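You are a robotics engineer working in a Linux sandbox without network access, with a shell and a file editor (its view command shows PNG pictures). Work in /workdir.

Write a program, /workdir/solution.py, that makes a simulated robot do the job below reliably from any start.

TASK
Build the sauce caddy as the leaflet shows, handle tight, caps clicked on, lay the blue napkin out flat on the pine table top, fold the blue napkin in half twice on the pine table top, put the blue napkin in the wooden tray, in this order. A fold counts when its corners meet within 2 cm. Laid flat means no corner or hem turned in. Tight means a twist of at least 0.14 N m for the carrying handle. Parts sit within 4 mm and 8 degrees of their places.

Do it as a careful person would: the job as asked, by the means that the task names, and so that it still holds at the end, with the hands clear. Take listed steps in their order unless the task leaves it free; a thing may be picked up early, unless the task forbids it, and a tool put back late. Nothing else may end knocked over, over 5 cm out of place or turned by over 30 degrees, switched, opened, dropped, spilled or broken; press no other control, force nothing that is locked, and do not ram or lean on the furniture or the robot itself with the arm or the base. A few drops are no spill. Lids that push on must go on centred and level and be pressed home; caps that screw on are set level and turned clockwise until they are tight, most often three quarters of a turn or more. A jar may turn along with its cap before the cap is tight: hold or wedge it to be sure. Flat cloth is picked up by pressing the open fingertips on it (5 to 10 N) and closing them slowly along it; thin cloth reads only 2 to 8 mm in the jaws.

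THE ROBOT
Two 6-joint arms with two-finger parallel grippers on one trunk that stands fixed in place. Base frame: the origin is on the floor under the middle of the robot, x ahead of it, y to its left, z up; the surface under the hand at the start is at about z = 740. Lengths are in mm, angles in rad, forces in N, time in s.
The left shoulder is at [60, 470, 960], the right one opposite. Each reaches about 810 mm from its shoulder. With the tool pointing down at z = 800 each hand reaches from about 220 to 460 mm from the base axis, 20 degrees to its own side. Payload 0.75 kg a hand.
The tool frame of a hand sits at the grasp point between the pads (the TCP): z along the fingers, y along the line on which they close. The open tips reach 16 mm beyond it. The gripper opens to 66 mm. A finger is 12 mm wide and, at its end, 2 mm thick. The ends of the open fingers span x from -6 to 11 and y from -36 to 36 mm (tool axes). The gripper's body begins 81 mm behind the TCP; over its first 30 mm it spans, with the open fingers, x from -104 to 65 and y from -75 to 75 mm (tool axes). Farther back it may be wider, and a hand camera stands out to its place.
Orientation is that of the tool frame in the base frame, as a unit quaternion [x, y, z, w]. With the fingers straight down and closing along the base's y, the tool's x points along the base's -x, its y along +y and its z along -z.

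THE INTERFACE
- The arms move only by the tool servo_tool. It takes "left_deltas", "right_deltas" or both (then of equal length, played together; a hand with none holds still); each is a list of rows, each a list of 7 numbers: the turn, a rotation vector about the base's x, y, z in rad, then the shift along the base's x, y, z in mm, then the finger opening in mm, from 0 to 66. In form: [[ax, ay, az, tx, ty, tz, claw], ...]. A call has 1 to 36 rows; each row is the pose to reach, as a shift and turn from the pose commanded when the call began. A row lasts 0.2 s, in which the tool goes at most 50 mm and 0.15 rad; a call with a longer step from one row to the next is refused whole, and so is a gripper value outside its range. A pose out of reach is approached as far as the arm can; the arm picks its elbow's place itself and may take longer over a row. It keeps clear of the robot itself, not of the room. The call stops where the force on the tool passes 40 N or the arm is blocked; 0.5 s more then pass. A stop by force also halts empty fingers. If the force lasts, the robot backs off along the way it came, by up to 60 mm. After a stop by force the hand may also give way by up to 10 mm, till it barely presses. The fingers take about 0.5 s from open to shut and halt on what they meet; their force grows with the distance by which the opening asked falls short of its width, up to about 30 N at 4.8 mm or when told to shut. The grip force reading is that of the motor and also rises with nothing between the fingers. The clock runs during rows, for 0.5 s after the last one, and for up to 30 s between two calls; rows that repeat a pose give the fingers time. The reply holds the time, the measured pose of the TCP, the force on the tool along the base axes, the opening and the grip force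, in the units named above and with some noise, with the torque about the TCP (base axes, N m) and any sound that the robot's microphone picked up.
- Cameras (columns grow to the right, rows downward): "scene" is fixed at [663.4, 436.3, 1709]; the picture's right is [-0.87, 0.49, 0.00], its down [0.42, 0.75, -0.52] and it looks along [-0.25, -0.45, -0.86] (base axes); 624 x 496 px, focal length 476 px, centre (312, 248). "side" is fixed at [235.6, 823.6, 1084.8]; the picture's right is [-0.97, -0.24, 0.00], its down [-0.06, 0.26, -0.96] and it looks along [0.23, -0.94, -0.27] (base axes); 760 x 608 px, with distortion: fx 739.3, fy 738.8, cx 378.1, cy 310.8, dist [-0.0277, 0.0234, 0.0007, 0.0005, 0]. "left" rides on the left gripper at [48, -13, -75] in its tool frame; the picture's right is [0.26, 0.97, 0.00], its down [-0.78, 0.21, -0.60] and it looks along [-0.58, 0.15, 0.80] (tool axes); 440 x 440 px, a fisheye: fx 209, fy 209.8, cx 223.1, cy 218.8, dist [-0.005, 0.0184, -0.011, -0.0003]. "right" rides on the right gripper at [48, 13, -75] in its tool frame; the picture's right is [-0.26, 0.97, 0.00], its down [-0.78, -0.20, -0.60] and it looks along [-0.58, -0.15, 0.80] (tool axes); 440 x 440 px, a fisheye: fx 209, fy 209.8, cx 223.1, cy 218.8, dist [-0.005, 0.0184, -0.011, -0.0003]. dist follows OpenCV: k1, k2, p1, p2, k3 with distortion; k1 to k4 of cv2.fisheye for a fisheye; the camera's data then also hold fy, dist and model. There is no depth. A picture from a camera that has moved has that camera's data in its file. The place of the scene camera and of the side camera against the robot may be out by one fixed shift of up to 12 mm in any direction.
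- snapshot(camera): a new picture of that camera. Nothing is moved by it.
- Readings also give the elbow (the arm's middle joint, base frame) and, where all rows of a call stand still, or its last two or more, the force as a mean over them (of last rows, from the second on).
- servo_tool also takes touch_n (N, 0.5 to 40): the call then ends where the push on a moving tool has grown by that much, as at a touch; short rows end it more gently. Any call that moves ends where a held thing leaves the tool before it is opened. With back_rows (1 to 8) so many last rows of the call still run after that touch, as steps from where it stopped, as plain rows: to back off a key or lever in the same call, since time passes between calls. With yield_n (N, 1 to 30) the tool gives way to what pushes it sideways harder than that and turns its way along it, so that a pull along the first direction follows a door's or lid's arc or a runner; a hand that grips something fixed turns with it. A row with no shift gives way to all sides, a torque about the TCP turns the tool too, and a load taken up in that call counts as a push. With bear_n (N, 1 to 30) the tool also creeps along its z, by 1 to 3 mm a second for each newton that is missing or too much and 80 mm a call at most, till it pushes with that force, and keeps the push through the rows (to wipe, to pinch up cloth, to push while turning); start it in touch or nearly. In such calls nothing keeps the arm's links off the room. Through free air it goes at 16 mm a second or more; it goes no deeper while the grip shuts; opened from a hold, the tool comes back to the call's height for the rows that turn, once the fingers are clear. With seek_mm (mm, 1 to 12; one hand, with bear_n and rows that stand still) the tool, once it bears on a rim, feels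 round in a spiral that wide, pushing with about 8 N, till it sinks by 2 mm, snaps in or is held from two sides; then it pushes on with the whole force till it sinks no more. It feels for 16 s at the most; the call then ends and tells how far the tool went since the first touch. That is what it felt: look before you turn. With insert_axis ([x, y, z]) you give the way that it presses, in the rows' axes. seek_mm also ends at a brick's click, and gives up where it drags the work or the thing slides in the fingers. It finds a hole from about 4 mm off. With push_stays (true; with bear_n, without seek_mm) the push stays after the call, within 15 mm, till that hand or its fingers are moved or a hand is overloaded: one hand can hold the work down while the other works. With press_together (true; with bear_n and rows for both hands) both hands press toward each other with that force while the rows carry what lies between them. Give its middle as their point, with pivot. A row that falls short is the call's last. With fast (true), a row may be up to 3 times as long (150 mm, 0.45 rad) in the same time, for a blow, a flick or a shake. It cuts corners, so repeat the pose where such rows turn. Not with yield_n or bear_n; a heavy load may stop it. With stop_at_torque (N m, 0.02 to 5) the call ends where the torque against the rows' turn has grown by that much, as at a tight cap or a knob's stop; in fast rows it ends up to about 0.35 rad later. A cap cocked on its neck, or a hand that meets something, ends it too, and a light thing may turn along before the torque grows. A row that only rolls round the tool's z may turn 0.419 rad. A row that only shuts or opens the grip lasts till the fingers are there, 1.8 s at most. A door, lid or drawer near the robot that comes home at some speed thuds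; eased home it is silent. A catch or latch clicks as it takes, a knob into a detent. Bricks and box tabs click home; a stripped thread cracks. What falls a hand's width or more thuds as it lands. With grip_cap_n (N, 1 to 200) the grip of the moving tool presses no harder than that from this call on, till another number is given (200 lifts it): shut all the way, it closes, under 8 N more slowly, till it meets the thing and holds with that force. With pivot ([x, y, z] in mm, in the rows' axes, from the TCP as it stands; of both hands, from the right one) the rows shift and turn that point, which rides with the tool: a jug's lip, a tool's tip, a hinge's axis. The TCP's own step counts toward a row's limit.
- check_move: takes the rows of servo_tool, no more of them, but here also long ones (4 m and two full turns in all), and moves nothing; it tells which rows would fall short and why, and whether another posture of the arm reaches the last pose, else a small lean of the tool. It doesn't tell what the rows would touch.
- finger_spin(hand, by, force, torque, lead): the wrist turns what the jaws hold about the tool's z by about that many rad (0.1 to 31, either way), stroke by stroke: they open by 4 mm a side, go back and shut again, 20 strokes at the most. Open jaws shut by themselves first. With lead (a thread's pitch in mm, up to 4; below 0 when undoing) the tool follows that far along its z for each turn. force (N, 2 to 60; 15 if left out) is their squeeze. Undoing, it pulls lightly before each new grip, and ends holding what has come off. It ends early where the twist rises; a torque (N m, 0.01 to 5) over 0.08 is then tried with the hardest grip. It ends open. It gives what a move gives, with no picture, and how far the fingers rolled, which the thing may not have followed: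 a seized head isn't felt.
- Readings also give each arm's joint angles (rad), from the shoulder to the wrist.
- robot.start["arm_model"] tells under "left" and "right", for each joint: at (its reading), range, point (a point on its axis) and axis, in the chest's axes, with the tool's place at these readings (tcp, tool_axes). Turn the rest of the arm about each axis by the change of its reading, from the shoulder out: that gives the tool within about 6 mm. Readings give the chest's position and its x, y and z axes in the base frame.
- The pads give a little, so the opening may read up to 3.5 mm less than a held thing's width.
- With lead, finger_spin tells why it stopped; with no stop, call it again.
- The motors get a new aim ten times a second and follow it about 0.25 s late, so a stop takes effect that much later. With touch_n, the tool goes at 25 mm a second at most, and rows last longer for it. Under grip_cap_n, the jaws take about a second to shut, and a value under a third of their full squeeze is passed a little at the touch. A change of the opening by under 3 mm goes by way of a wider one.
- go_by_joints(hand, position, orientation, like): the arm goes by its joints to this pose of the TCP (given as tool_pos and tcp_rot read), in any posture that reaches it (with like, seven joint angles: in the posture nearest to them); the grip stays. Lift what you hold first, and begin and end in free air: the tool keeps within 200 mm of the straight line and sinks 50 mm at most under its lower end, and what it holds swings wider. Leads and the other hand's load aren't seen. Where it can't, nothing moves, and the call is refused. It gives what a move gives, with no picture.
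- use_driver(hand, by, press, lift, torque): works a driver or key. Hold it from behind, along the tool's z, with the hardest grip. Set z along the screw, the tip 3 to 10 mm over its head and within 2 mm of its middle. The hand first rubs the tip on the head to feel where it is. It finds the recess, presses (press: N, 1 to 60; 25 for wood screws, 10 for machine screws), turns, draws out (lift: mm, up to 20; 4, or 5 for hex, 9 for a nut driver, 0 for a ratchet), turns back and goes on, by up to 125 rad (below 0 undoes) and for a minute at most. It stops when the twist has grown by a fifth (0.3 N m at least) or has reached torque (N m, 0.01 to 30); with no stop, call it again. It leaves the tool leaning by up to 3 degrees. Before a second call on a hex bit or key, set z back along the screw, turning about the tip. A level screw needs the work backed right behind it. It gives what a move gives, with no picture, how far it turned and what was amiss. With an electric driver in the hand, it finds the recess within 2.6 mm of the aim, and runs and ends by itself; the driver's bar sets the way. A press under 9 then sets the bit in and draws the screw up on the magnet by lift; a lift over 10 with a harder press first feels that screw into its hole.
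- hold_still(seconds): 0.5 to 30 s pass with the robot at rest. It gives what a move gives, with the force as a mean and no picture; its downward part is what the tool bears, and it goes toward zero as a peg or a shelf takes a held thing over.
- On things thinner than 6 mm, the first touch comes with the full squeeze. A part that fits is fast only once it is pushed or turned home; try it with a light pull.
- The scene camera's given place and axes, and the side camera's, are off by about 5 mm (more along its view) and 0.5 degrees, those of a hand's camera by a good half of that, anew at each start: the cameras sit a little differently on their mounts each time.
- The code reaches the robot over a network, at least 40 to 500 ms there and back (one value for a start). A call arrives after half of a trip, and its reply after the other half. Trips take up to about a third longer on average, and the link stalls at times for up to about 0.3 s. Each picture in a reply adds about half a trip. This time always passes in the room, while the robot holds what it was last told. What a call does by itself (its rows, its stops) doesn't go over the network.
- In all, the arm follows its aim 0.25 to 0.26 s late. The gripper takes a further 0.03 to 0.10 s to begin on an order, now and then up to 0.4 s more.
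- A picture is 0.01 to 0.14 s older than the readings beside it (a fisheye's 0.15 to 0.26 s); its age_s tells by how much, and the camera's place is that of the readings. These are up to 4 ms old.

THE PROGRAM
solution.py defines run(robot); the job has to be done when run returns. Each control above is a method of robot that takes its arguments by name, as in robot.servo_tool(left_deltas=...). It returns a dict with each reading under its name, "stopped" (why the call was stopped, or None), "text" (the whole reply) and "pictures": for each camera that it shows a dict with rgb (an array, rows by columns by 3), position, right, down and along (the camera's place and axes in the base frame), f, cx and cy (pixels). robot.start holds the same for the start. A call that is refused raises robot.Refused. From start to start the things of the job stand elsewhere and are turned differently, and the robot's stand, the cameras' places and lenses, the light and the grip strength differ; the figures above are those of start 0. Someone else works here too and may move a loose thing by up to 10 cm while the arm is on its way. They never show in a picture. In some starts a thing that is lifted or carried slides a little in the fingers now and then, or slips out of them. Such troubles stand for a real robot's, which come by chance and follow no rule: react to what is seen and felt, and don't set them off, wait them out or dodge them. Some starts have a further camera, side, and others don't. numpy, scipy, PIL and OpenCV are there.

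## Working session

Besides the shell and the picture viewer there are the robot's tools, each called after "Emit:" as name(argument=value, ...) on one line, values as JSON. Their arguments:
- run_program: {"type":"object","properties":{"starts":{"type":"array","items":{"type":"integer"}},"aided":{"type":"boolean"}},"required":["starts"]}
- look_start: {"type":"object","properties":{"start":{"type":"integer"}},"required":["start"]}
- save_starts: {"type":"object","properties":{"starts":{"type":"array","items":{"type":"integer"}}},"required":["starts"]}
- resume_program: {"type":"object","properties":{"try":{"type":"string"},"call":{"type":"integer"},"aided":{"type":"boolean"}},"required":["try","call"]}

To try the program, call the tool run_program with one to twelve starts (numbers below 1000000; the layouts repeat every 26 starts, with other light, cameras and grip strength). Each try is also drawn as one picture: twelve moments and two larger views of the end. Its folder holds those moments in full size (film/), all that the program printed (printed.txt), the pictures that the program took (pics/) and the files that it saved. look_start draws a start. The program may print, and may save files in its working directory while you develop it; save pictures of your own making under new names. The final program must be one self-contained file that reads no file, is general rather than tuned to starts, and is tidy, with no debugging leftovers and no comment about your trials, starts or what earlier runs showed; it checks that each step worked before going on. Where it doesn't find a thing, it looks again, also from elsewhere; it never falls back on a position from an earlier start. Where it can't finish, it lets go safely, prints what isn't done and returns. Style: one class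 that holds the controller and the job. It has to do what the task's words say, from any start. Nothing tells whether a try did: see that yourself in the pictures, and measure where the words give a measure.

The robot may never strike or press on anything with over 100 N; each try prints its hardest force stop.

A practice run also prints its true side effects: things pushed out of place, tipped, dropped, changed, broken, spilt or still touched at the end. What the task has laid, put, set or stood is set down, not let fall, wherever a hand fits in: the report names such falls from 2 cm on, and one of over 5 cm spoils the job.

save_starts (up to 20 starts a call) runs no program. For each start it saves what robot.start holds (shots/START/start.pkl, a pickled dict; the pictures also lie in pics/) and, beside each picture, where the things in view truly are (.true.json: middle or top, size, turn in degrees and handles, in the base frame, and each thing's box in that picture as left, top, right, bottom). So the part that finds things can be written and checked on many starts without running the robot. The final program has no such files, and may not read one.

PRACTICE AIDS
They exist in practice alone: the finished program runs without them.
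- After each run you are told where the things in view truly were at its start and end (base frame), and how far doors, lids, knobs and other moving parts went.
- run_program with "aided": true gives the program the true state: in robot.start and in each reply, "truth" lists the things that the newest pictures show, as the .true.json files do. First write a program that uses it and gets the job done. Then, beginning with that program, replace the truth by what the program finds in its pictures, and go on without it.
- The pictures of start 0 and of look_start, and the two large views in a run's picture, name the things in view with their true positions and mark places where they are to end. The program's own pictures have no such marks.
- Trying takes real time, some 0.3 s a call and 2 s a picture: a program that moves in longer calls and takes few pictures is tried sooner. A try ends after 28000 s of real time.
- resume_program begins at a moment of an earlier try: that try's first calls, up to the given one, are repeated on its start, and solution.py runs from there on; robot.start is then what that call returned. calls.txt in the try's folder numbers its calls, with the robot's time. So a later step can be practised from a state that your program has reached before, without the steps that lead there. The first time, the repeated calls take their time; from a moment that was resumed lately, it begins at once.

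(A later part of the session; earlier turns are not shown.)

```bash
cd /workdir; cat src/25_cloth.py; cat src/99_run.py; cat dev/body; cat dev/build.py; cat dev/full.py
```

```text
# ---------------------------------------------------------------- the napkin's shape

def cloth_at(views, points):
    """Which points look like cloth in all the views that can tell."""
    cloth = bare = 0
    for view in views:
        pixels = project(view, points)
        weight = sample(view.real, pixels) * view.focal[0] / norm(points - view.pos)
        cloth += weight * sample(view.maps['cloth'], pixels)
        bare += weight * sample(view.maps['bare'], pixels)
    return cloth > len(views) * bare + .1


def cloth_outline(views, centre, half_x, half_y, step):
    """The largest patch of cloth on a level, as points 1 mm apart that run anticlockwise."""
    points = grid(centre, half_x, half_y, step).reshape(-1, int(2 * half_x / step) + 1, 3)
    mask = cv2.morphologyEx(cloth_at(views, points).astype(np.uint8), cv2.MORPH_OPEN, np.ones((3, 3)))
    contours, _ = cv2.findContours(mask, cv2.RETR_EXTERNAL, cv2.CHAIN_APPROX_NONE)
    contour = max(contours, key=cv2.contourArea, default=None)
    if contour is None or cv2.contourArea(contour) * step ** 2 < 600:
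        return None
    edge = gaussian_filter1d(points[contour[::-1, 0, 1], contour[::-1, 0, 0]], 1, axis=0, mode='wrap')
    run = np.cumsum(norm(edge - np.roll(edge, 1, 0)))
    return np.transpose([np.interp(np.arange(run[-1]), run, axis, period=run[-1]) for axis in edge.T])


def area(outline):
    return np.cross(outline, np.roll(outline, -1, 0))[:, 2].sum() / 2


def edge_line(run):
    """A point on the straight line through a run of points, and its direction along the run."""
    dx, dy, x, y = cv2.fitLine(run[:, :2].astype(np.float32), cv2.DIST_HUBER, 0, .01, .01).ravel()
    direction = np.array([dx, dy, 0.])
    return np.array([x, y, run[0, 2]]), direction * np.sign((run[-1] - run[0]) @ direction)


def crossing(line, other):
    return line[0] + line[1] * (np.cross(other[0] - line[0], other[1])[2]
                                / (np.cross(line[1], other[1])[2] + 1e-9))


def corners_of(outline):
    """The outline's salient corners, anticlockwise."""
    ahead, behind = np.roll(outline, -24, 0) - outline, np.roll(outline, 24, 0) - outline
    angles = (bearing(behind.T) - bearing(ahead.T)) % (2 * np.pi)
    corners = []
    for index in np.flatnonzero((angles < 2.6) & (angles == minimum_filter1d(angles, 41, mode='wrap'))):
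        first, second = [edge_line(outline[(index + sign * np.arange(8, 45)) % len(outline)])
                         for sign in (1, -1)]
        pos = crossing(first, second)
        blunt = norm(outline[index] - pos)
        angle = (bearing(second[1]) - bearing(first[1])) % (2 * np.pi)
        corners.append(Record(index=index, pos=pos if blunt < 7 else outline[index], angle=angle,
                              inward=rot_z(angle / 2) @ first[1], blunt=blunt))
    return corners


def quadrangle(outline):
    """Where the four straight sides that fit an outline meet, anticlockwise."""
    box = cv2.boxPoints(cv2.minAreaRect(outline[:, :2].astype(np.float32)))
    ends = sorted(norm(outline[:, :2] - corner).argmin() for corner in box)
    sides = [edge_line(outline[np.linspace(a, b, 60)[6:-6].astype(int) % len(outline)])
             for a, b in zip(ends, [*ends[1:], ends[0] + len(outline)])]
    return np.array([crossing(sides[k - 1], sides[k]) for k in range(4)])


def cloth_corner(pos, facing, side):
    """A corner whose frame's x points out over its hem, and whose flank is on the left (1) or right (-1)."""
    return Record(name='corner', kind='corner', colour='cloth', side=side, pos=pos, rot=rot_z(bearing(facing)))


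def facings_of(corners):
    return unit(np.cross(np.roll(corners, -1, 0) - corners, UP))


def corner_of(corners, hem, flank):
    """The corner between the sides that face these two ways."""
    facings = facings_of(corners)
    k = (facings @ hem).argmax()
    side = int(np.cross(hem, flank)[2])
    return cloth_corner(corners[(k + (side > 0)) % 4], facings[k], side)


def inside(corner, from_hem, from_flank):
    return at_height(corner.pos - corner.rot @ (from_hem, corner.side * from_flank, 0), TABLE)


def inward_of(corner):
    return unit(inside(corner, 1, 1) - inside(corner, 0, 0))


def sides_of(corners):
    return norm(np.roll(corners, -1, 0) - corners)


def flaw(outline, width, length):
    """By how much an outline misses a rectangle of this size: in a side, a diagonal or a corner."""
    corners = quadrangle(outline)
    diagonals = norm(corners[:2] - corners[2:])
    return max(*abs(np.sort(sides_of(corners)) - (width, width, length, length)),
               abs(diagonals[0] - diagonals[1]) / 2, *chamfers(outline))


def chamfers(outline):
    """How far a four-sided outline falls short of each of its corners."""
    return norm(outline[:, None] - quadrangle(outline)).min(0)


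def unevenness(outline):
    """How much of a corner or hem is missing from the outline of the flat napkin."""
    return max(*chamfers(outline), *abs(sides_of(quadrangle(outline)) - FLAT) / 2,
               .85 * (FLAT - area(outline) / FLAT))


def rumples(views, corners):
    """How dark the lines of shadow within a four-sided cloth are; a part that has fallen back casts them."""
    points = grid(at_height(corners.mean(0), TABLE + 6), 170, 170, 1).reshape(341, 341, 3)
    inner = ((points[..., None, :] - corners) * facings_of(corners)).sum(-1).max(-1) < -22
    darkest = 0.
    for view in views:
        pixels = project(view, points)
        light = cv2.GaussianBlur(np.log(sample(view.smooth, pixels)[..., 1:].sum(-1) + .03), (0, 0), 1)
        lines = cv2.morphologyEx(light, cv2.MORPH_BLACKHAT, cv2.getStructuringElement(cv2.MORPH_ELLIPSE, (17, 17)))
        cloth = cv2.erode(sample(view.real, pixels) * sample(view.maps['blue'], pixels), np.ones((13, 13))) > .5
        darkest = max(darkest, np.sort(lines * (cloth & inner), None)[-60])
    return darkest


def likely_hems(outline, crease):
    """Pairs of corners with a long, straight edge between them, the most like a hem first.

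    Edges along the crease, the line by which the cloth was last held, count for less.
    """
    pairs = []
    for a, b in permutations(corners_of(outline), 2):
        length = norm(b.pos - a.pos)
        run = np.roll(outline, -a.index, 0)[:(b.index - a.index) % len(outline)]
        bulge = (run - a.pos) @ np.cross(unit(b.pos - a.pos), UP)
        score = min(length, 290) / 100 - max(length - 315, 0) / 15 - bulge.max() / 30 + bulge.min() / 80
        for corner in (a, b):
            score -= max(corner.angle - 1.6, .3 * (1.4 - corner.angle), 0) + min(corner.blunt, 10) / 30
        if max(abs(a.pos[0] - crease), abs(b.pos[0] - crease)) < 60:
            score -= 2
        if length > 165 and score > 0:
            pairs.append(Record(score=score, ends=(a, b)))
    return sorted(pairs, key=lambda pair: -pair.score)


def nip_spot(tip, inward, across, depth, width):
    """Where and how to pin the cloth with one finger and sweep its tip up against it with the other."""
    return Record(tip=tip, inward=inward, depth=depth, pos=tip + inward * depth, across=across, width=width,
                  strict=4, upright=2., anchor=across, dip=.03, roll=.006, spin=0., force=8, layers=1)


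def dip_of(spot, rot):
    """By what angle the tool's outer finger is lower than its inner one."""
    return rot[2, 1] * np.sign(rot[:, 1] @ spot.across)


def corner_spot(corner, other=None):
    """The nip for a corner, at best nearly square to the hem that leads to another."""
    across = corner.inward
    if other is not None:
        normal = unit(np.cross(UP, other.pos - corner.pos))
        across = unit(across + normal * (normal @ across) * 1.4)
    return nip_spot(corner.pos, corner.inward, across, P['depth'], 30.)


def press_spot(pos):
    """Where to set the shut fingers on the cloth."""
    return Record(pos=pos, across=FAR, width=1., strict=0, upright=1.5, anchor=np.zeros(3), dip=0., spin=0.)


def stroke_spot(corner, depth, dip=None):
    """Where to set the shut fingers behind a corner, and how far to open them."""
    spot = press_spot(at_height(corner.pos, TABLE) + inward_of(corner) * depth)
    spot.across, spot.stroke, spot.strict = inward_of(corner), min(depth + 10, OPEN), 4
    spot.dip = dip or -.0007 * depth
    return spot


def hem_spot(corner):
    """Where to set the shut fingers to stroke a whole hem out that has fallen back."""
    spot = stroke_spot(corner, 90)
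    spot.pos, spot.across = inside(corner, 88, 24), -corner.rot[:, 0]
    return spot


def fold_spot(corner, bite):
    """The nip that takes a corner, this far along its diagonal, to turn it over."""
    spot = nip_spot(corner.pos, inward_of(corner), inward_of(corner), (bite - 6) / 2, bite + 6.)
    spot.dip, spot.roll, spot.spin = .025, .001, -corner.side * P['spin']
    return spot


def layers_spot(corner):
    """The nip that takes two loose corners, one lying on the other."""
    spot = fold_spot(corner, P['bite2'])
    spot.dip, spot.roll, spot.force, spot.upright, spot.layers = P['dip2'], P['roll2'], P['force2'], 5., 2
    return spot


def bearing_down(force):
    return dict(bear_n=force, insert_axis=[0, 0, -1])


P = dict(lying=.06, lost=1, lean=.88, slack=(3, 3), slack2=(0, -2), drop=12, dip2=.035, roll2=.0015, force2=8, depth=12., drift=.65, spin=1.2, bite1=44, bite2=44, bite3=45, high=62, beyond=22, brush=(-.04, -.07))



def run(robot):
    Job(robot).run()
P.update(dict(A=dict(bite1=44,force2=8,drop=12),B=dict(bite1=33,force2=13,drop=18,slack=(5,4),slack2=(2,-1)))[key])
prep(job);limit(470)
try:c=quadrangle(job.lay_flat());del job.view_napkin
except KeyError:
    del job.view_napkin;o=job.view_napkin();c=quadrangle(o);job.say('TIMEOUT',unevenness(o))
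    if unevenness(o)>30:raise
def do(step,c):
    job.say('STEP',step.__name__,key);r=step(c);job.give_up_hold();o=job.view_napkin();c=quadrangle(o);L=FLAT if step==job.fold_across else HALVED
    if r and job.untidiness(o,HALVED,L)>1 and flaw(o,HALVED,L)<40:job.mend(c);o=job.view_napkin();c=quadrangle(o);job.untidiness(o,HALVED,L)
    return r,c
r,c=do(job.fold_across,c)
if not r:r,c=do(job.fold_across,c)
r,c=do(job.fold_along,c)
if r and job.reading['t']<640:
    job.say('STEP draw_into_tray');job.draw_into_tray(c);job.give_up_hold();o=job.view_in_tray()
    if o is not None:job.untidiness(o,HALVED,HALVED)
"""build.py final | build.py dev 'python statements using job'"""
import sys,glob
src=''.join(open(f).read() for f in sorted(glob.glob('/workdir/src/*.py')))
open('/workdir/dev/sol.py','w').write(src)
if len(sys.argv)>1:
    if sys.argv[1]=='dev':
        body=sys.argv[2] if len(sys.argv)>2 else 'job.run()'
        if body.endswith('.py'): body=open(body).read()
        src+='\n\nBODY='+repr(body)+'\n'+open('/workdir/dev/wrap.py').read()
    open('/workdir/solution.py','w').write(src)
compile(src,'x','exec')
def limit(T):
    view=job.view_napkin
    def v():
        o=view()
        if job.reading['t']>T:raise KeyError('time')
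        return o
    job.view_napkin=v
limit(1380)
def build():
    t=job.things['tray'].pos
    key='A' if norm(np.array([(406,-464),(435,-369),(575,-419),(409,-306),(463,-465),(420,-124)])-t[:2]).min()<15 else 'B'
    P.update(dict(A=dict(drop=40,tilt=.4,slack=(18,8),slack2=(18,-7)),B=dict(drop=50,tilt=0,slack=(22,8),slack2=(22,-7)))[key]);job.say('VAR',key)
    job.attempt(DevJob.build_caddy,job)
job.build_caddy=build
job.run()
```

```bash
cd /workdir; sed -n 268,380p src/85_napkin.py
```

```text
        return (self.lead(ways((first, depth + 30)), rest=4)
                and self.lead(ways(*[(first + (last - first) * share, z)
                                     for share, z in ((.03, depth + 12), (.26, depth - 35), (.92, 20), (1, 6))])))

    def take_by_hem(self, outline, least, turn_over):
        """Spreads the cloth by the ends of what looks most like a hem; tells whether there was one."""
        for pair in likely_hems(outline, self.crease)[:4]:
            cost, spots = self.share_out(*[corner_spot(*ends) for ends in permutations(pair.ends)])
            self.say('PAIR', round(pair.score, 2), [c.pos[:2].round().tolist() for c in pair.ends], cost)
            if pair.score > least and cost < 16:
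                break
        else:
            return False
        chord = spots['left'].pos - spots['right'].pos
        sense = np.sign((outline.mean(0) - spots['right'].pos) @ np.cross(chord, UP))
        if turn_over is None:
            turn_over = sense > 0 and self.crease < self.bench[0]
        self.crease = np.inf
        self.say('OVER', turn_over)
        if self.take(spots) and self.spread(-sense if turn_over else sense):
            self.napkin, self.crease = self.bench, self.fingertips('left')[0]
            if turn_over:
                self.uncurl(dict.fromkeys(HANDS, sense * FAR * 22), 4)
            else:
                self.release(HANDS)
        return True

    def take_by_tip(self, outline):
        """Trails the cloth by a corner that sticks far out."""
        self.crease = np.inf
        for corner in sorted(corners_of(outline), key=lambda c: 30 * c.angle - norm(c.pos - outline.mean(0))):
            if self.shake_out(corner_spot(corner)):
                return
        raise RuntimeError('no hand can get at the napkin')

    def shake_out(self, spot):
        """Trails the cloth by a spot; tells whether a hand could get at that."""
        cost, spots = self.share_out(spot)
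        if cost < 8 and self.take(spots) and self.trail(*spots):
            self.napkin = self.bench
            self.release(spots)
        self.give_up_hold()
        return cost < 8

    def stroke(self, spots):
        """Pins the cloth with one finger of each hand, and strokes a corner flat with the other."""
        if not self.hover(spots):
            return False
        self.touch_down(spots, 6)
        self.hang('pinned')
        closing = {hand: self.tool(hand)[1][:, 1] for hand in spots}
        drifts = {hand: np.r_[0, 0, 0, P['drift'] * y * np.sign(y @ spots[hand].across)]
                  for hand, y in closing.items()}
        self.slide_fingers(spots, max(spot.stroke for spot in spots.values()), drifts, **bearing_down(6))
        return True

    def smooth_hem(self, outline, hem):
        """Strokes the corners of a hem flat, though they be turned in, and pulls it toward the bench."""
        corners = {hand: corner_of(quadrangle(outline), hem, LEFT * SIDE[hand]) for hand in HANDS}
        if not self.stroke({hand: stroke_spot(corner, np.clip(2 * norm(outline - corner.pos).min() + 12, 34, 64))
                            for hand, corner in corners.items()}):
            return
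        pull = (self.bench - self.napkin) @ hem
        if pull > 18:
            self.say('PULL', pull)
            self.lead({hand: [(self.fingertips(hand) + hem * (pull - 8), self.tool(hand)[1])] for hand in HANDS},
                      .3, **bearing_down(4))
        self.lift(HANDS, 80)

    def smooth(self, outline):
        """Smooths the near hem and the far one, until the napkin lies on the bench; gives its outline then."""
        hem = FAR if self.napkin[0] < self.bench[0] - 15 else -FAR
        for count in range(4):
            self.smooth_hem(outline, hem)
            outline, hem = self.view_napkin(), -hem
            if area(outline) < .75 * NAPKIN ** 2 or count and abs(self.napkin[0] - self.bench[0]) < 25:
                break
        return outline

    def lay_flat(self):
        """Takes the napkin up and lays it out anew until it lies flat; gives its outline."""
        self.crease, before, tolerance = np.inf, 0., 13.5
        for attempt in range(18):
            outline, turn_over = self.view_napkin(), None
            self.bench = self.choose_bench()
            share = area(outline) / NAPKIN ** 2
            self.say('FLAW', unevenness(outline), sides_of(quadrangle(outline)).round(), chamfers(outline).round(), share)
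            if share > .77:
                turn_over = False
            if share > .77 and norm(self.napkin - self.bench) < 70:
                outline = self.smooth(outline)
                self.say('FLAW', unevenness(outline), sides_of(quadrangle(outline)).round(), chamfers(outline).round())
                if unevenness(outline) < tolerance and abs(self.napkin[0] - self.bench[0]) < 30:
                    return outline
                turn_over, tolerance = chamfers(outline).max() > 17, min(tolerance + 1.5, 17)
            stuck = self.crease < np.inf and share < min(.5, 1.05 * before)
            if stuck or not self.take_by_hem(outline, .3 if attempt else 1.5, turn_over):
                self.take_by_tip(outline)
            self.give_up_hold()
            before = share
        raise RuntimeError('the napkin would not lie flat')

    # ------------------------------------------------------------ folding and putting away

    def fold(self, corners):
        """Takes the far corners up, turns them over and lays them on the near ones."""
        def ways(*stations):
            ends = {hand: inside(targets[hand], *inset) for hand, inset in insets.items()}
            if doubled:
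                ends['right'] = ends['left'] + unit(targets['right'].pos - targets['left'].pos) * span
            return {hand: [pose_at(hand, ends[hand] - starts[hand], *station) for station in stations]
                    for hand in HANDS}
```

```bash
cd /workdir; cat src/50_motion.py; cat src/70_planning.py; cat dev/wrap.py; cat dev/x2.py; cat dev/keys.py
```

```text
class Job:
    """Controls the robot and does the job. A step that can't be done raises RuntimeError."""

    def __init__(self, robot):
        self.robot = robot
        self.reading = dict(robot.start)
        self.snaps = self.steps_done = 0
        self.things = {}
        self.heap = np.zeros((0, 3))
        self.bench = self.napkin = None
        self.crease, self.rumples = np.inf, 0.
        self.cameras = {}
        self.arms = {}
        for name, picture in robot.start['pictures'].items():
            camera = self.cameras[name] = Record(pine=None, mount=self.camera_pose(picture))
            if name in HANDS:
                camera.mount = compose(invert(self.read_pose(name)), camera.mount)
                camera.error = unknown([.006] * 3 + [3, 3, 6])
                self.arms[name] = Record(
                    error=unknown([.025, .02, .02, .06, .04, .05, 5, 5, 5]), gap=OPEN, load=None,
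                    play=np.radians([.08, .5, .4, .15, .25, .1]), slack=np.zeros(6))
            else:
                camera.error = unknown([.009] * 3 + [8, 8, 12])

    # ------------------------------------------------------------ moving

    def call(self, control, **arguments):
        reply = getattr(self.robot, control)(**arguments)
        self.reading.update(reply)
        self.snaps += any(line.startswith('heard') and 'snap' in line for line in reply['text'].split('\n'))
        self.follow_up()
        return reply

    def read_pose(self, hand):
        return (np.array(self.reading[hand + '_tool_pos'], float),
                Rotation.from_quat(self.reading[hand + '_tcp_rot']).as_matrix())

    def gap(self, hand):
        return self.reading[hand + '_finger_gap']

    def joints(self, hand):
        return inverse(hand, *self.read_pose(hand), self.reading[hand + '_joint angles'][4])

    def joints_for(self, hand, pose, roll=0.):
        error = self.arms[hand].error.value
        return inverse(hand, pose[0] - error[6:], pose[1], roll) - error[:6]

    def tool(self, hand, joints=None):
        """Where the tool truly is, now or at these joint readings."""
        error = self.arms[hand].error.value
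        pos, rot = forward(hand, (self.joints(hand) if joints is None else joints) + error[:6])
        return pos + error[6:], rot

    def send(self, steps, **options):
        """Plays (shift, turn) steps, counted from the present command, in calls of legal size."""
        still = (np.zeros(3), np.eye(3))
        rows = {hand: [still] for hand in steps}
        for row in zip(*steps.values()):
            count = 1 + int(max(max(norm(pos - done[-1][0]) / 49.5,
                                    norm(turn_vector(rot @ done[-1][1].T)) / .148)
                                for (pos, rot), done in zip(row, rows.values())))
            for step, done in zip(row, rows.values()):
                done += between(done[-1], step, count)
        for first in range(0, max(map(len, rows.values())) - 1, 36):
            reply = self.call('servo_tool', **options, **{
                hand + '_deltas': [np.r_[turn_vector(rot @ done[first][1].T), pos - done[first][0],
                                         self.arms[hand].gap].tolist()
                                   for pos, rot in done[first + 1:first + 37]]
                for hand, done in rows.items()})
            if reply['stopped'] or 'out of reach' in reply['text']:
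                return {**reply, 'stopped': reply['stopped'] or 'out of reach'}
        return reply

    def stay(self, hands, rows, **options):
        return self.send({hand: [(np.zeros(3), np.eye(3))] * rows for hand in hands}, **options)

    def grip(self, hand, gap, **options):
        self.arms[hand].gap = gap
        return self.stay([hand], 4, **options)

    def slide_fingers(self, hands, gap, drifts=None, **options):
        """Opens or shuts the fingers slowly; for each mm that they shut, a hand turns and shifts by its drift."""
        for _ in range(4):
            count = int(max(abs(gap - self.gap(hand)) for hand in hands) / 4) + 2
            rows = {}
            for hand in hands:
                gaps = np.clip([*np.linspace(self.gap(hand), gap, count), gap, gap], 0, OPEN)
                moves = np.outer(gaps[0] - gaps[1:], drifts[hand] if drifts else np.zeros(6))
                rows[hand + '_deltas'] = np.c_[moves, gaps[:-1]].tolist()
                self.arms[hand].gap = gap
            reply = self.call('servo_tool', **rows, **options)
            if not reply['stopped'] and all(abs(self.gap(hand) - gap) < 10 for hand in hands):
                break

    def follow(self, tracks, speed=1., rest=0, **options):
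        """Moves along tracks of joint angles, leading each joint by the lag that weight and friction cause."""
        poses = [[forward(hand, q) for q in track] for hand, track in tracks.items()]
        lengths = np.max([[max(norm(b[0] - a[0]) / 36, norm(turn_vector(b[1] @ a[1].T)) / .11)
                           for a, b in zip(way, way[1:])] for way in poses], 0)
        marks = np.r_[0, np.cumsum(lengths + 1e-6)]
        time = np.linspace(0, 1, int(marks[-1] / speed) + 3)[1:]
        eased = marks[-1] * (time - .1 * np.sin(2 * np.pi * time) - .025 * np.sin(4 * np.pi * time))
        steps, before = {}, {}
        for hand, track in tracks.items():
            arm = self.arms[hand]
            before[hand], last, steps[hand] = arm.slack, track[0], []
            start = forward(hand, last - sag(last) + arm.slack * arm.play)
            for q in np.transpose([np.interp(eased, marks, joint) for joint in np.transpose(track)]):
                arm.slack = np.clip(arm.slack + (q - last) / .0015, -1, 1)
                pos, rot = forward(hand, q - sag(q) + arm.slack * arm.play)
                steps[hand].append((pos - start[0], rot @ start[1].T))
                last = q
            steps[hand] += steps[hand][-1:] * rest
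        reply = self.send(steps, **options)
        if not (reply['stopped'] or options) and marks[-1] < 5:
            for hand, track in tracks.items():
                arm = self.arms[hand]
                reversal = (arm.slack - before[hand]) * (abs(track[-1] - track[0]) > .02)
                short = np.clip(track[-1] - self.joints(hand), -.012, .012)
                arm.play = np.clip(arm.play + .07 * reversal * short, 0, .022)
        return reply

    def line(self, hand, poses, start=None, calm=False):
        """The track that leads straight from pose to pose; if calm, a straight wrist doesn't spin round."""
        track = [self.joints(hand) if start is None else start]
        for a, b in zip([self.tool(hand, track[0]), *poses], poses):
            for pose in between(a, b, 12):
                q = self.joints_for(hand, pose, 0. if calm else track[-1][3])
                track.append(q + np.array([0, 0, 0, -1, 0, 1]) * q[3] * calm * ramp(abs(q[4]), .16, .07))
        return track

    def swing(self, hand, pose):
        """The track on which all joints turn evenly to a pose."""
        return list(np.linspace(self.joints(hand), self.joints_for(hand, pose), 25))

    def move(self, hand, *poses, **options):
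        return self.follow({hand: self.line(hand, poses)}, **options)

    def settle(self, hand, pose, tolerance=1.5, tries=4):
        """Moves to a pose, and on until the soft arm has really got there."""
        for _ in range(tries):
            pos, rot = self.tool(hand)
            if (norm((pose[0] - pos) * (1, 1, .4)) < tolerance
                    and norm(turn_vector(pose[1] @ rot.T)) < .015 * tolerance):
                return True
            if self.move(hand, pose, speed=.5, rest=1)['stopped']:
                break
        return False

    def empty_hands(self):
        return [hand for hand in HANDS if self.arms[hand].gap > 0]

    def rest_pose(self, hand):
        return np.array([290., 600. * SIDE[hand], 1060.]), pointing(.3 * SIDE[hand])

    # ------------------------------------------------------------ planning

    def arm_spheres(self, hand, track, gap=None):
        """Spheres that cover the arm and its load, for each set of joint angles."""
        arm = self.arms[hand]
        body = hand_spheres(hand, self.gap(hand) if gap is None else gap)
        for thing in self.carried(hand) if gap is None else ():
            pos, rot = compose(invert(self.tool(hand)), (thing.pos, thing.rot))
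            spheres = thing_spheres(thing)
            body = np.vstack([body, np.c_[spheres[:, :3] @ rot.T + pos, spheres[:, 3]]])
        centres = []
        for q in track:
            elbow, wrist, rot = arm_frames(hand, q + arm.error.value[:6])
            centres.append(np.vstack([(body[:, :3] + UP * HAND_LENGTH) @ rot.T + wrist,
                                      np.linspace(elbow, wrist, 6)]))
        return np.array(centres) + arm.error.value[6:], np.r_[body[:, 3], [48] * 6]

    def clearance(self, hand, track, gap=None, ignore=()):
        """How far the arm keeps from everything; given a gap, as if empty and the other parked."""
        centres, radii = self.arm_spheres(hand, track, gap)
        room = centres[..., 2] - TABLE + np.where(radii < 8, 30, 0)
        room = np.minimum(room, norm((centres - SHOULDER[hand])[..., :2]) - 90
                          + 3 * np.maximum(centres[..., 2] - SHOULDER[hand][2], 0))
        room = np.minimum(room, block_distance(centres[..., ::2] - STAND))
        skipped = [thing.name for thing in (*ignore, *self.carried(hand))]
        for thing in self.things.values():
            if thing.pos is not None and thing.name not in skipped:
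                room = np.minimum(room, distance_to(thing, centres))
        if len(self.heap):
            room = np.minimum(room, KDTree(self.heap).query(centres, distance_upper_bound=120)[0] - 4)
        if gap is None:
            others, sizes = self.arm_spheres(OTHER[hand], [self.joints(OTHER[hand])])
            for centre, size in zip(others[0][sizes > 10], sizes[sizes > 10]):
                room = np.minimum(room, norm(centres - centre) - size - 10)
        return (room - radii).min(1)

    def apart(self, tracks):
        """How far the arms keep from each other on tracks that they follow together."""
        if len(tracks) < 2:
            return np.inf
        (a, size_a), (b, size_b) = [self.arm_spheres(hand, track[::-2], OPEN) for hand, track in tracks.items()]
        return (norm(a[:, :, None] - b[:, None]) - size_a[:, None] - size_b).min()

    def swing_to(self, poses, **options):
        """Swings one arm or both to their poses, on a way as wide as keeps them apart."""
        direct = {hand: self.swing(hand, pose) for hand, pose in poses.items()}
        bow = np.outer(np.sin(np.linspace(0, np.pi, 25)).clip(0) ** .7, np.eye(6)[0])
        choices = [{hand: list(track - width * bow) for hand, track in direct.items()} for width in (0, .1, .2, .3)]
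        self.follow(max(choices, key=lambda tracks: min(round(self.apart(tracks), 0), 40)), **options)

    def awkwardness(self, hand, poses, gap, headroom=0., ignore=()):
        """A cost for each pose, which is come at from above; infinite where it can't be taken."""
        joints = np.array([[self.joints_for(hand, raised(pose, height))
                            for height in np.linspace(0, headroom, 3 if headroom else 1)]
                           for pose in poses])
        cost = np.full(len(poses), np.inf)
        fine = within_limits(joints).all(1)
        if fine.any():
            q = joints[fine]
            room = self.clearance(hand, q.reshape(-1, 6), gap, ignore).reshape(len(q), -1).min(1)
            cost[fine] = (np.where(room > 1, 4 * np.exp(-room.clip(0) / 8), np.inf)
                          + 1.5 * ramp(q[:, :, 2].min(1), 1.1, .5) ** 2 + 1.5 * ramp(abs(q[:, 0, 4]), .6, 0) ** 2
                          + ramp(q[:, 0, 1], 1.1, 1.2) + .3 * q[:, 0, 3] ** 2 + .04 * q[:, 0, 5] ** 2)
        return cost

    def overhead(self, hand, pose, z):
        """The pose raised to a height, and drawn in as far as the arm's reach demands."""
        pos = at_height(pose[0], max(z, pose[0][2]))
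        least_bend = JOINT_LOW[2] - .05 + .4 * ramp(pos[2] - pose[0][2], 60, 120)
        for _ in range(20):
            if self.joints_for(hand, (pos, pose[1]))[2] > least_bend:
                break
            pos = pos + 12 * unit((SHOULDER[hand] - pos) * (1, 1, 0))
        return pos, pose[1]

    def travel(self, hand, pose, speed=1.):
        for _ in range(4):
            self.follow({hand: self.way_to(hand, pose)}, speed, rest=2)
            if norm(self.tool(hand)[0] - pose[0]) < 30:
                return
        raise RuntimeError(f'the {hand} arm does not get to where it is sent')

    def way_to(self, hand, pose):
        """A track to a pose in free air that keeps clear of everything."""
        ways = []
        for z in (0, 880, 920, 960, 1000, 1050, 1100, 1160):
            track = self.line(hand, [self.overhead(hand, self.tool(hand), z)])
            top = self.joints_for(hand, self.overhead(hand, pose, z))
            track += list(np.linspace(track[-1], top, 30)) + self.line(hand, [pose], top)
            room = self.clearance(hand, track)
            ways.append((min(room[12:44].min(), 30), -z, track))
            if ways[-1][0] == 30:
                break
        return max(ways)[2]

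    def park(self, hand):
        if norm(self.tool(hand)[0] - self.rest_pose(hand)[0]) > 40:
            self.travel(hand, self.rest_pose(hand))

    def best_grasp(self, hand, thing, pose, tilt, gap, ignore=()):
        """The cost and heading of the best grasp at this tilt, were the thing at this pose."""
        headings = bearing((pose[0] - SHOULDER[hand]) @ pose[1]) * (pose[1][2, 2] > .9) + np.arange(24) * np.pi / 12
        cost = self.awkwardness(hand, [grasp_on(thing, pose, heading, tilt) for heading in headings],
                                gap, HOVER, [thing, *ignore])
        return cost.min(), headings[cost.argmin()]

    def grasp_costs(self, hand, thing, pose, play, tilts=TILTS):
        gap = min(OPEN, grasp_of(thing)[2] + play)
        return np.array([self.best_grasp(hand, thing, pose, tilt, gap, self.mates(thing, pose))[0]
                         + (.5 if tilt >= 0 else 1.5) * abs(tilt) for tilt in tilts])

    def mates(self, thing, pose):
        """The part that the thing is joined to, if the pose is its seat."""
        return [thing.base] if norm(pose[0] - self.seat(thing)[0]) < 1 else []

    def viewpoint(self, target, places):
        """The hand and pose, with the camera at one of the places, from which to see a point best."""
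        options = []
        for hand in self.empty_hands():
            poses, penalties = [], []
            for place, heading, tilt in product(places, np.arange(12) * np.pi / 6, (0, .35, .7)):
                rot = pointing(heading, tilt)
                off_axis = np.arccos(unit(target - place) @ rot[:, 2])
                if off_axis < .3 or (off_axis < .75 and -.3 < unit(target - place) @ rot[:, 0] < .05):
                    poses.append((place - rot @ self.cameras[hand].mount[0], rot))
                    penalties.append(off_axis + norm(target - place) / 300
                                     + norm(place - self.tool(hand)[0]) / 1500)
            if poses:
                cost = self.awkwardness(hand, [raised(pose, -20) for pose in poses], OPEN, 20) + penalties
                options.append((cost.min(), hand, poses[cost.argmin()]))
        cost, hand, pose = min(options, default=(np.inf, None, None))
        return (hand, pose) if np.isfinite(cost) else None

    def look_at(self, target, places):
        """The views of a point from the best of the places: one, or none if no hand gets there."""
        found = self.viewpoint(target, places)
        if not found:
            return []
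        hand, pose = found
        self.park(OTHER[hand])
        self.arms[hand].gap = OPEN
        self.travel(hand, pose)
        return [self.look(hand)]

import pickle, traceback, time as _time
cv2.setNumThreads(1)
class Recorder:
    def __init__(s,rb):
        s.rb=rb;s.start=rb.start;s.Refused=rb.Refused;s.f=open('rec.pkl','wb');s.n=0;s.put('start',{},rb.start)
    def put(s,name,k,r):
        r=dict(r);r['pictures']={c:{**p,'rgb':cv2.imencode('.png',p['rgb'])[1]} for c,p in r.get('pictures',{}).items()}
        pickle.dump((name,k,r),s.f);s.f.flush()
    def __getattr__(s,name):
        def f(**k):
            r=getattr(s.rb,name)(**k);s.n+=1;s.put(name,k,r);return r
        return f
exec(open('/workdir/dev/hooks.py').read())
def run(robot):
    m=__import__('re').match(r'#resume (\S+) (\d+)',BODY)
    job=DevJob.restore(Recorder(robot),m[1],int(m[2])) if m else DevJob(Recorder(robot));t0=_time.time()
    try: exec(open('/workdir/dev/cx.py').read()+BODY,{**globals(),'job':job})
    except Exception:
        job.say(traceback.format_exc());print(traceback.format_exc().splitlines()[-1])
    job.keep();job.say('END real',round(_time.time()-t0),'cpu',round(_time.process_time()))
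rng=np.random.default_rng(int(abs(job.reading['left_tool_pos'][0]*10+job.reading['right_tool_pos'][1]*1000)))
key=KEYS.get(int(round(job.reading['left_tool_pos'][0]*10)),'A')
def clear(job,t,to):
    for _ in range(3):
        c=job.grasp_costs('right',t,(t.pos,t.rot),22)
        if job.pick('right',t,TILTS[c.argmin()]):
            s=job.free_spots(t);job.set_down('right',s[norm(s-to).argmin()]);break
        if t.pos is None:job.locate(t)
def prep(job):
    job.survey();job.say('VAR',key)
    c=job.things['caddy'];d=rot_z(.245)@LEFT;R=pointing(.245-np.pi/2);p=at_height(c.pos-d*92,TABLE+36)
    job.park('right');job.arms['left'].gap=OPEN;job.travel('left',(p+UP*70,R));job.move('left',(p,R),speed=.4,rest=1);job.move('left',(p+d*105,R),speed=.3,rest=1)
    job.move('left',(p+d*90,R),(p+d*90+UP*120,R));c.pos=np.array([366.,273,TABLE]);job.park('left')
    job.attempt(clear,job,job.things['handle'],(430,-620,TABLE))
    job.attempt(clear,job,min((t for t in job.things.values() if t.kind=='cap'),key=lambda t:abs(t.pos[1])),(560,-620,TABLE))
    job.heap=np.zeros((0,3));job.free_hands();job.say('BUILT')
    job.choose_bench=lambda:np.array([420.,-20,TABLE]);job.bench=job.choose_bench()
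def cycle(job,tray):
    c=job.lay_flat()
    for step in (job.fold_across,job.fold_along):
        for _ in range(3):
            job.say('STEP',step.__name__);r=step(c);job.give_up_hold();c=quadrangle(job.view_napkin())
            if r:break
    if tray:
        job.say('STEP tray');job.draw_into_tray(c);job.give_up_hold();job.view_in_tray()
def limit(T):
    view=job.view_napkin
    def v():
        o=view()
        if job.reading['t']>T:raise KeyError('time')
        return o
    job.view_napkin=v
import pickle,sys,json
S=[8+26*k for k in range(12)];K={}
for i,s in enumerate(S):
    st=pickle.load(open(f'/workdir/shots/{s}/start.pkl','rb'))
    K[int(round(st['left_tool_pos'][0]*10))]=sys.argv[1][i%len(sys.argv[1])]
    if len(sys.argv)>2:
        j=json.load(open(f'/workdir/shots/{s}/pics/000_scene.true.json'));j=j if isinstance(j,list) else j['things']
        print(s,'side' in st['pictures'],st['left_tool_pos'],[t.get('own_corners') for t in j if 'napkin' in t['name']],[t['centre'] for t in j if 'leaf' in t['name']])
assert len(K)==12
print('KEYS=',K)
```

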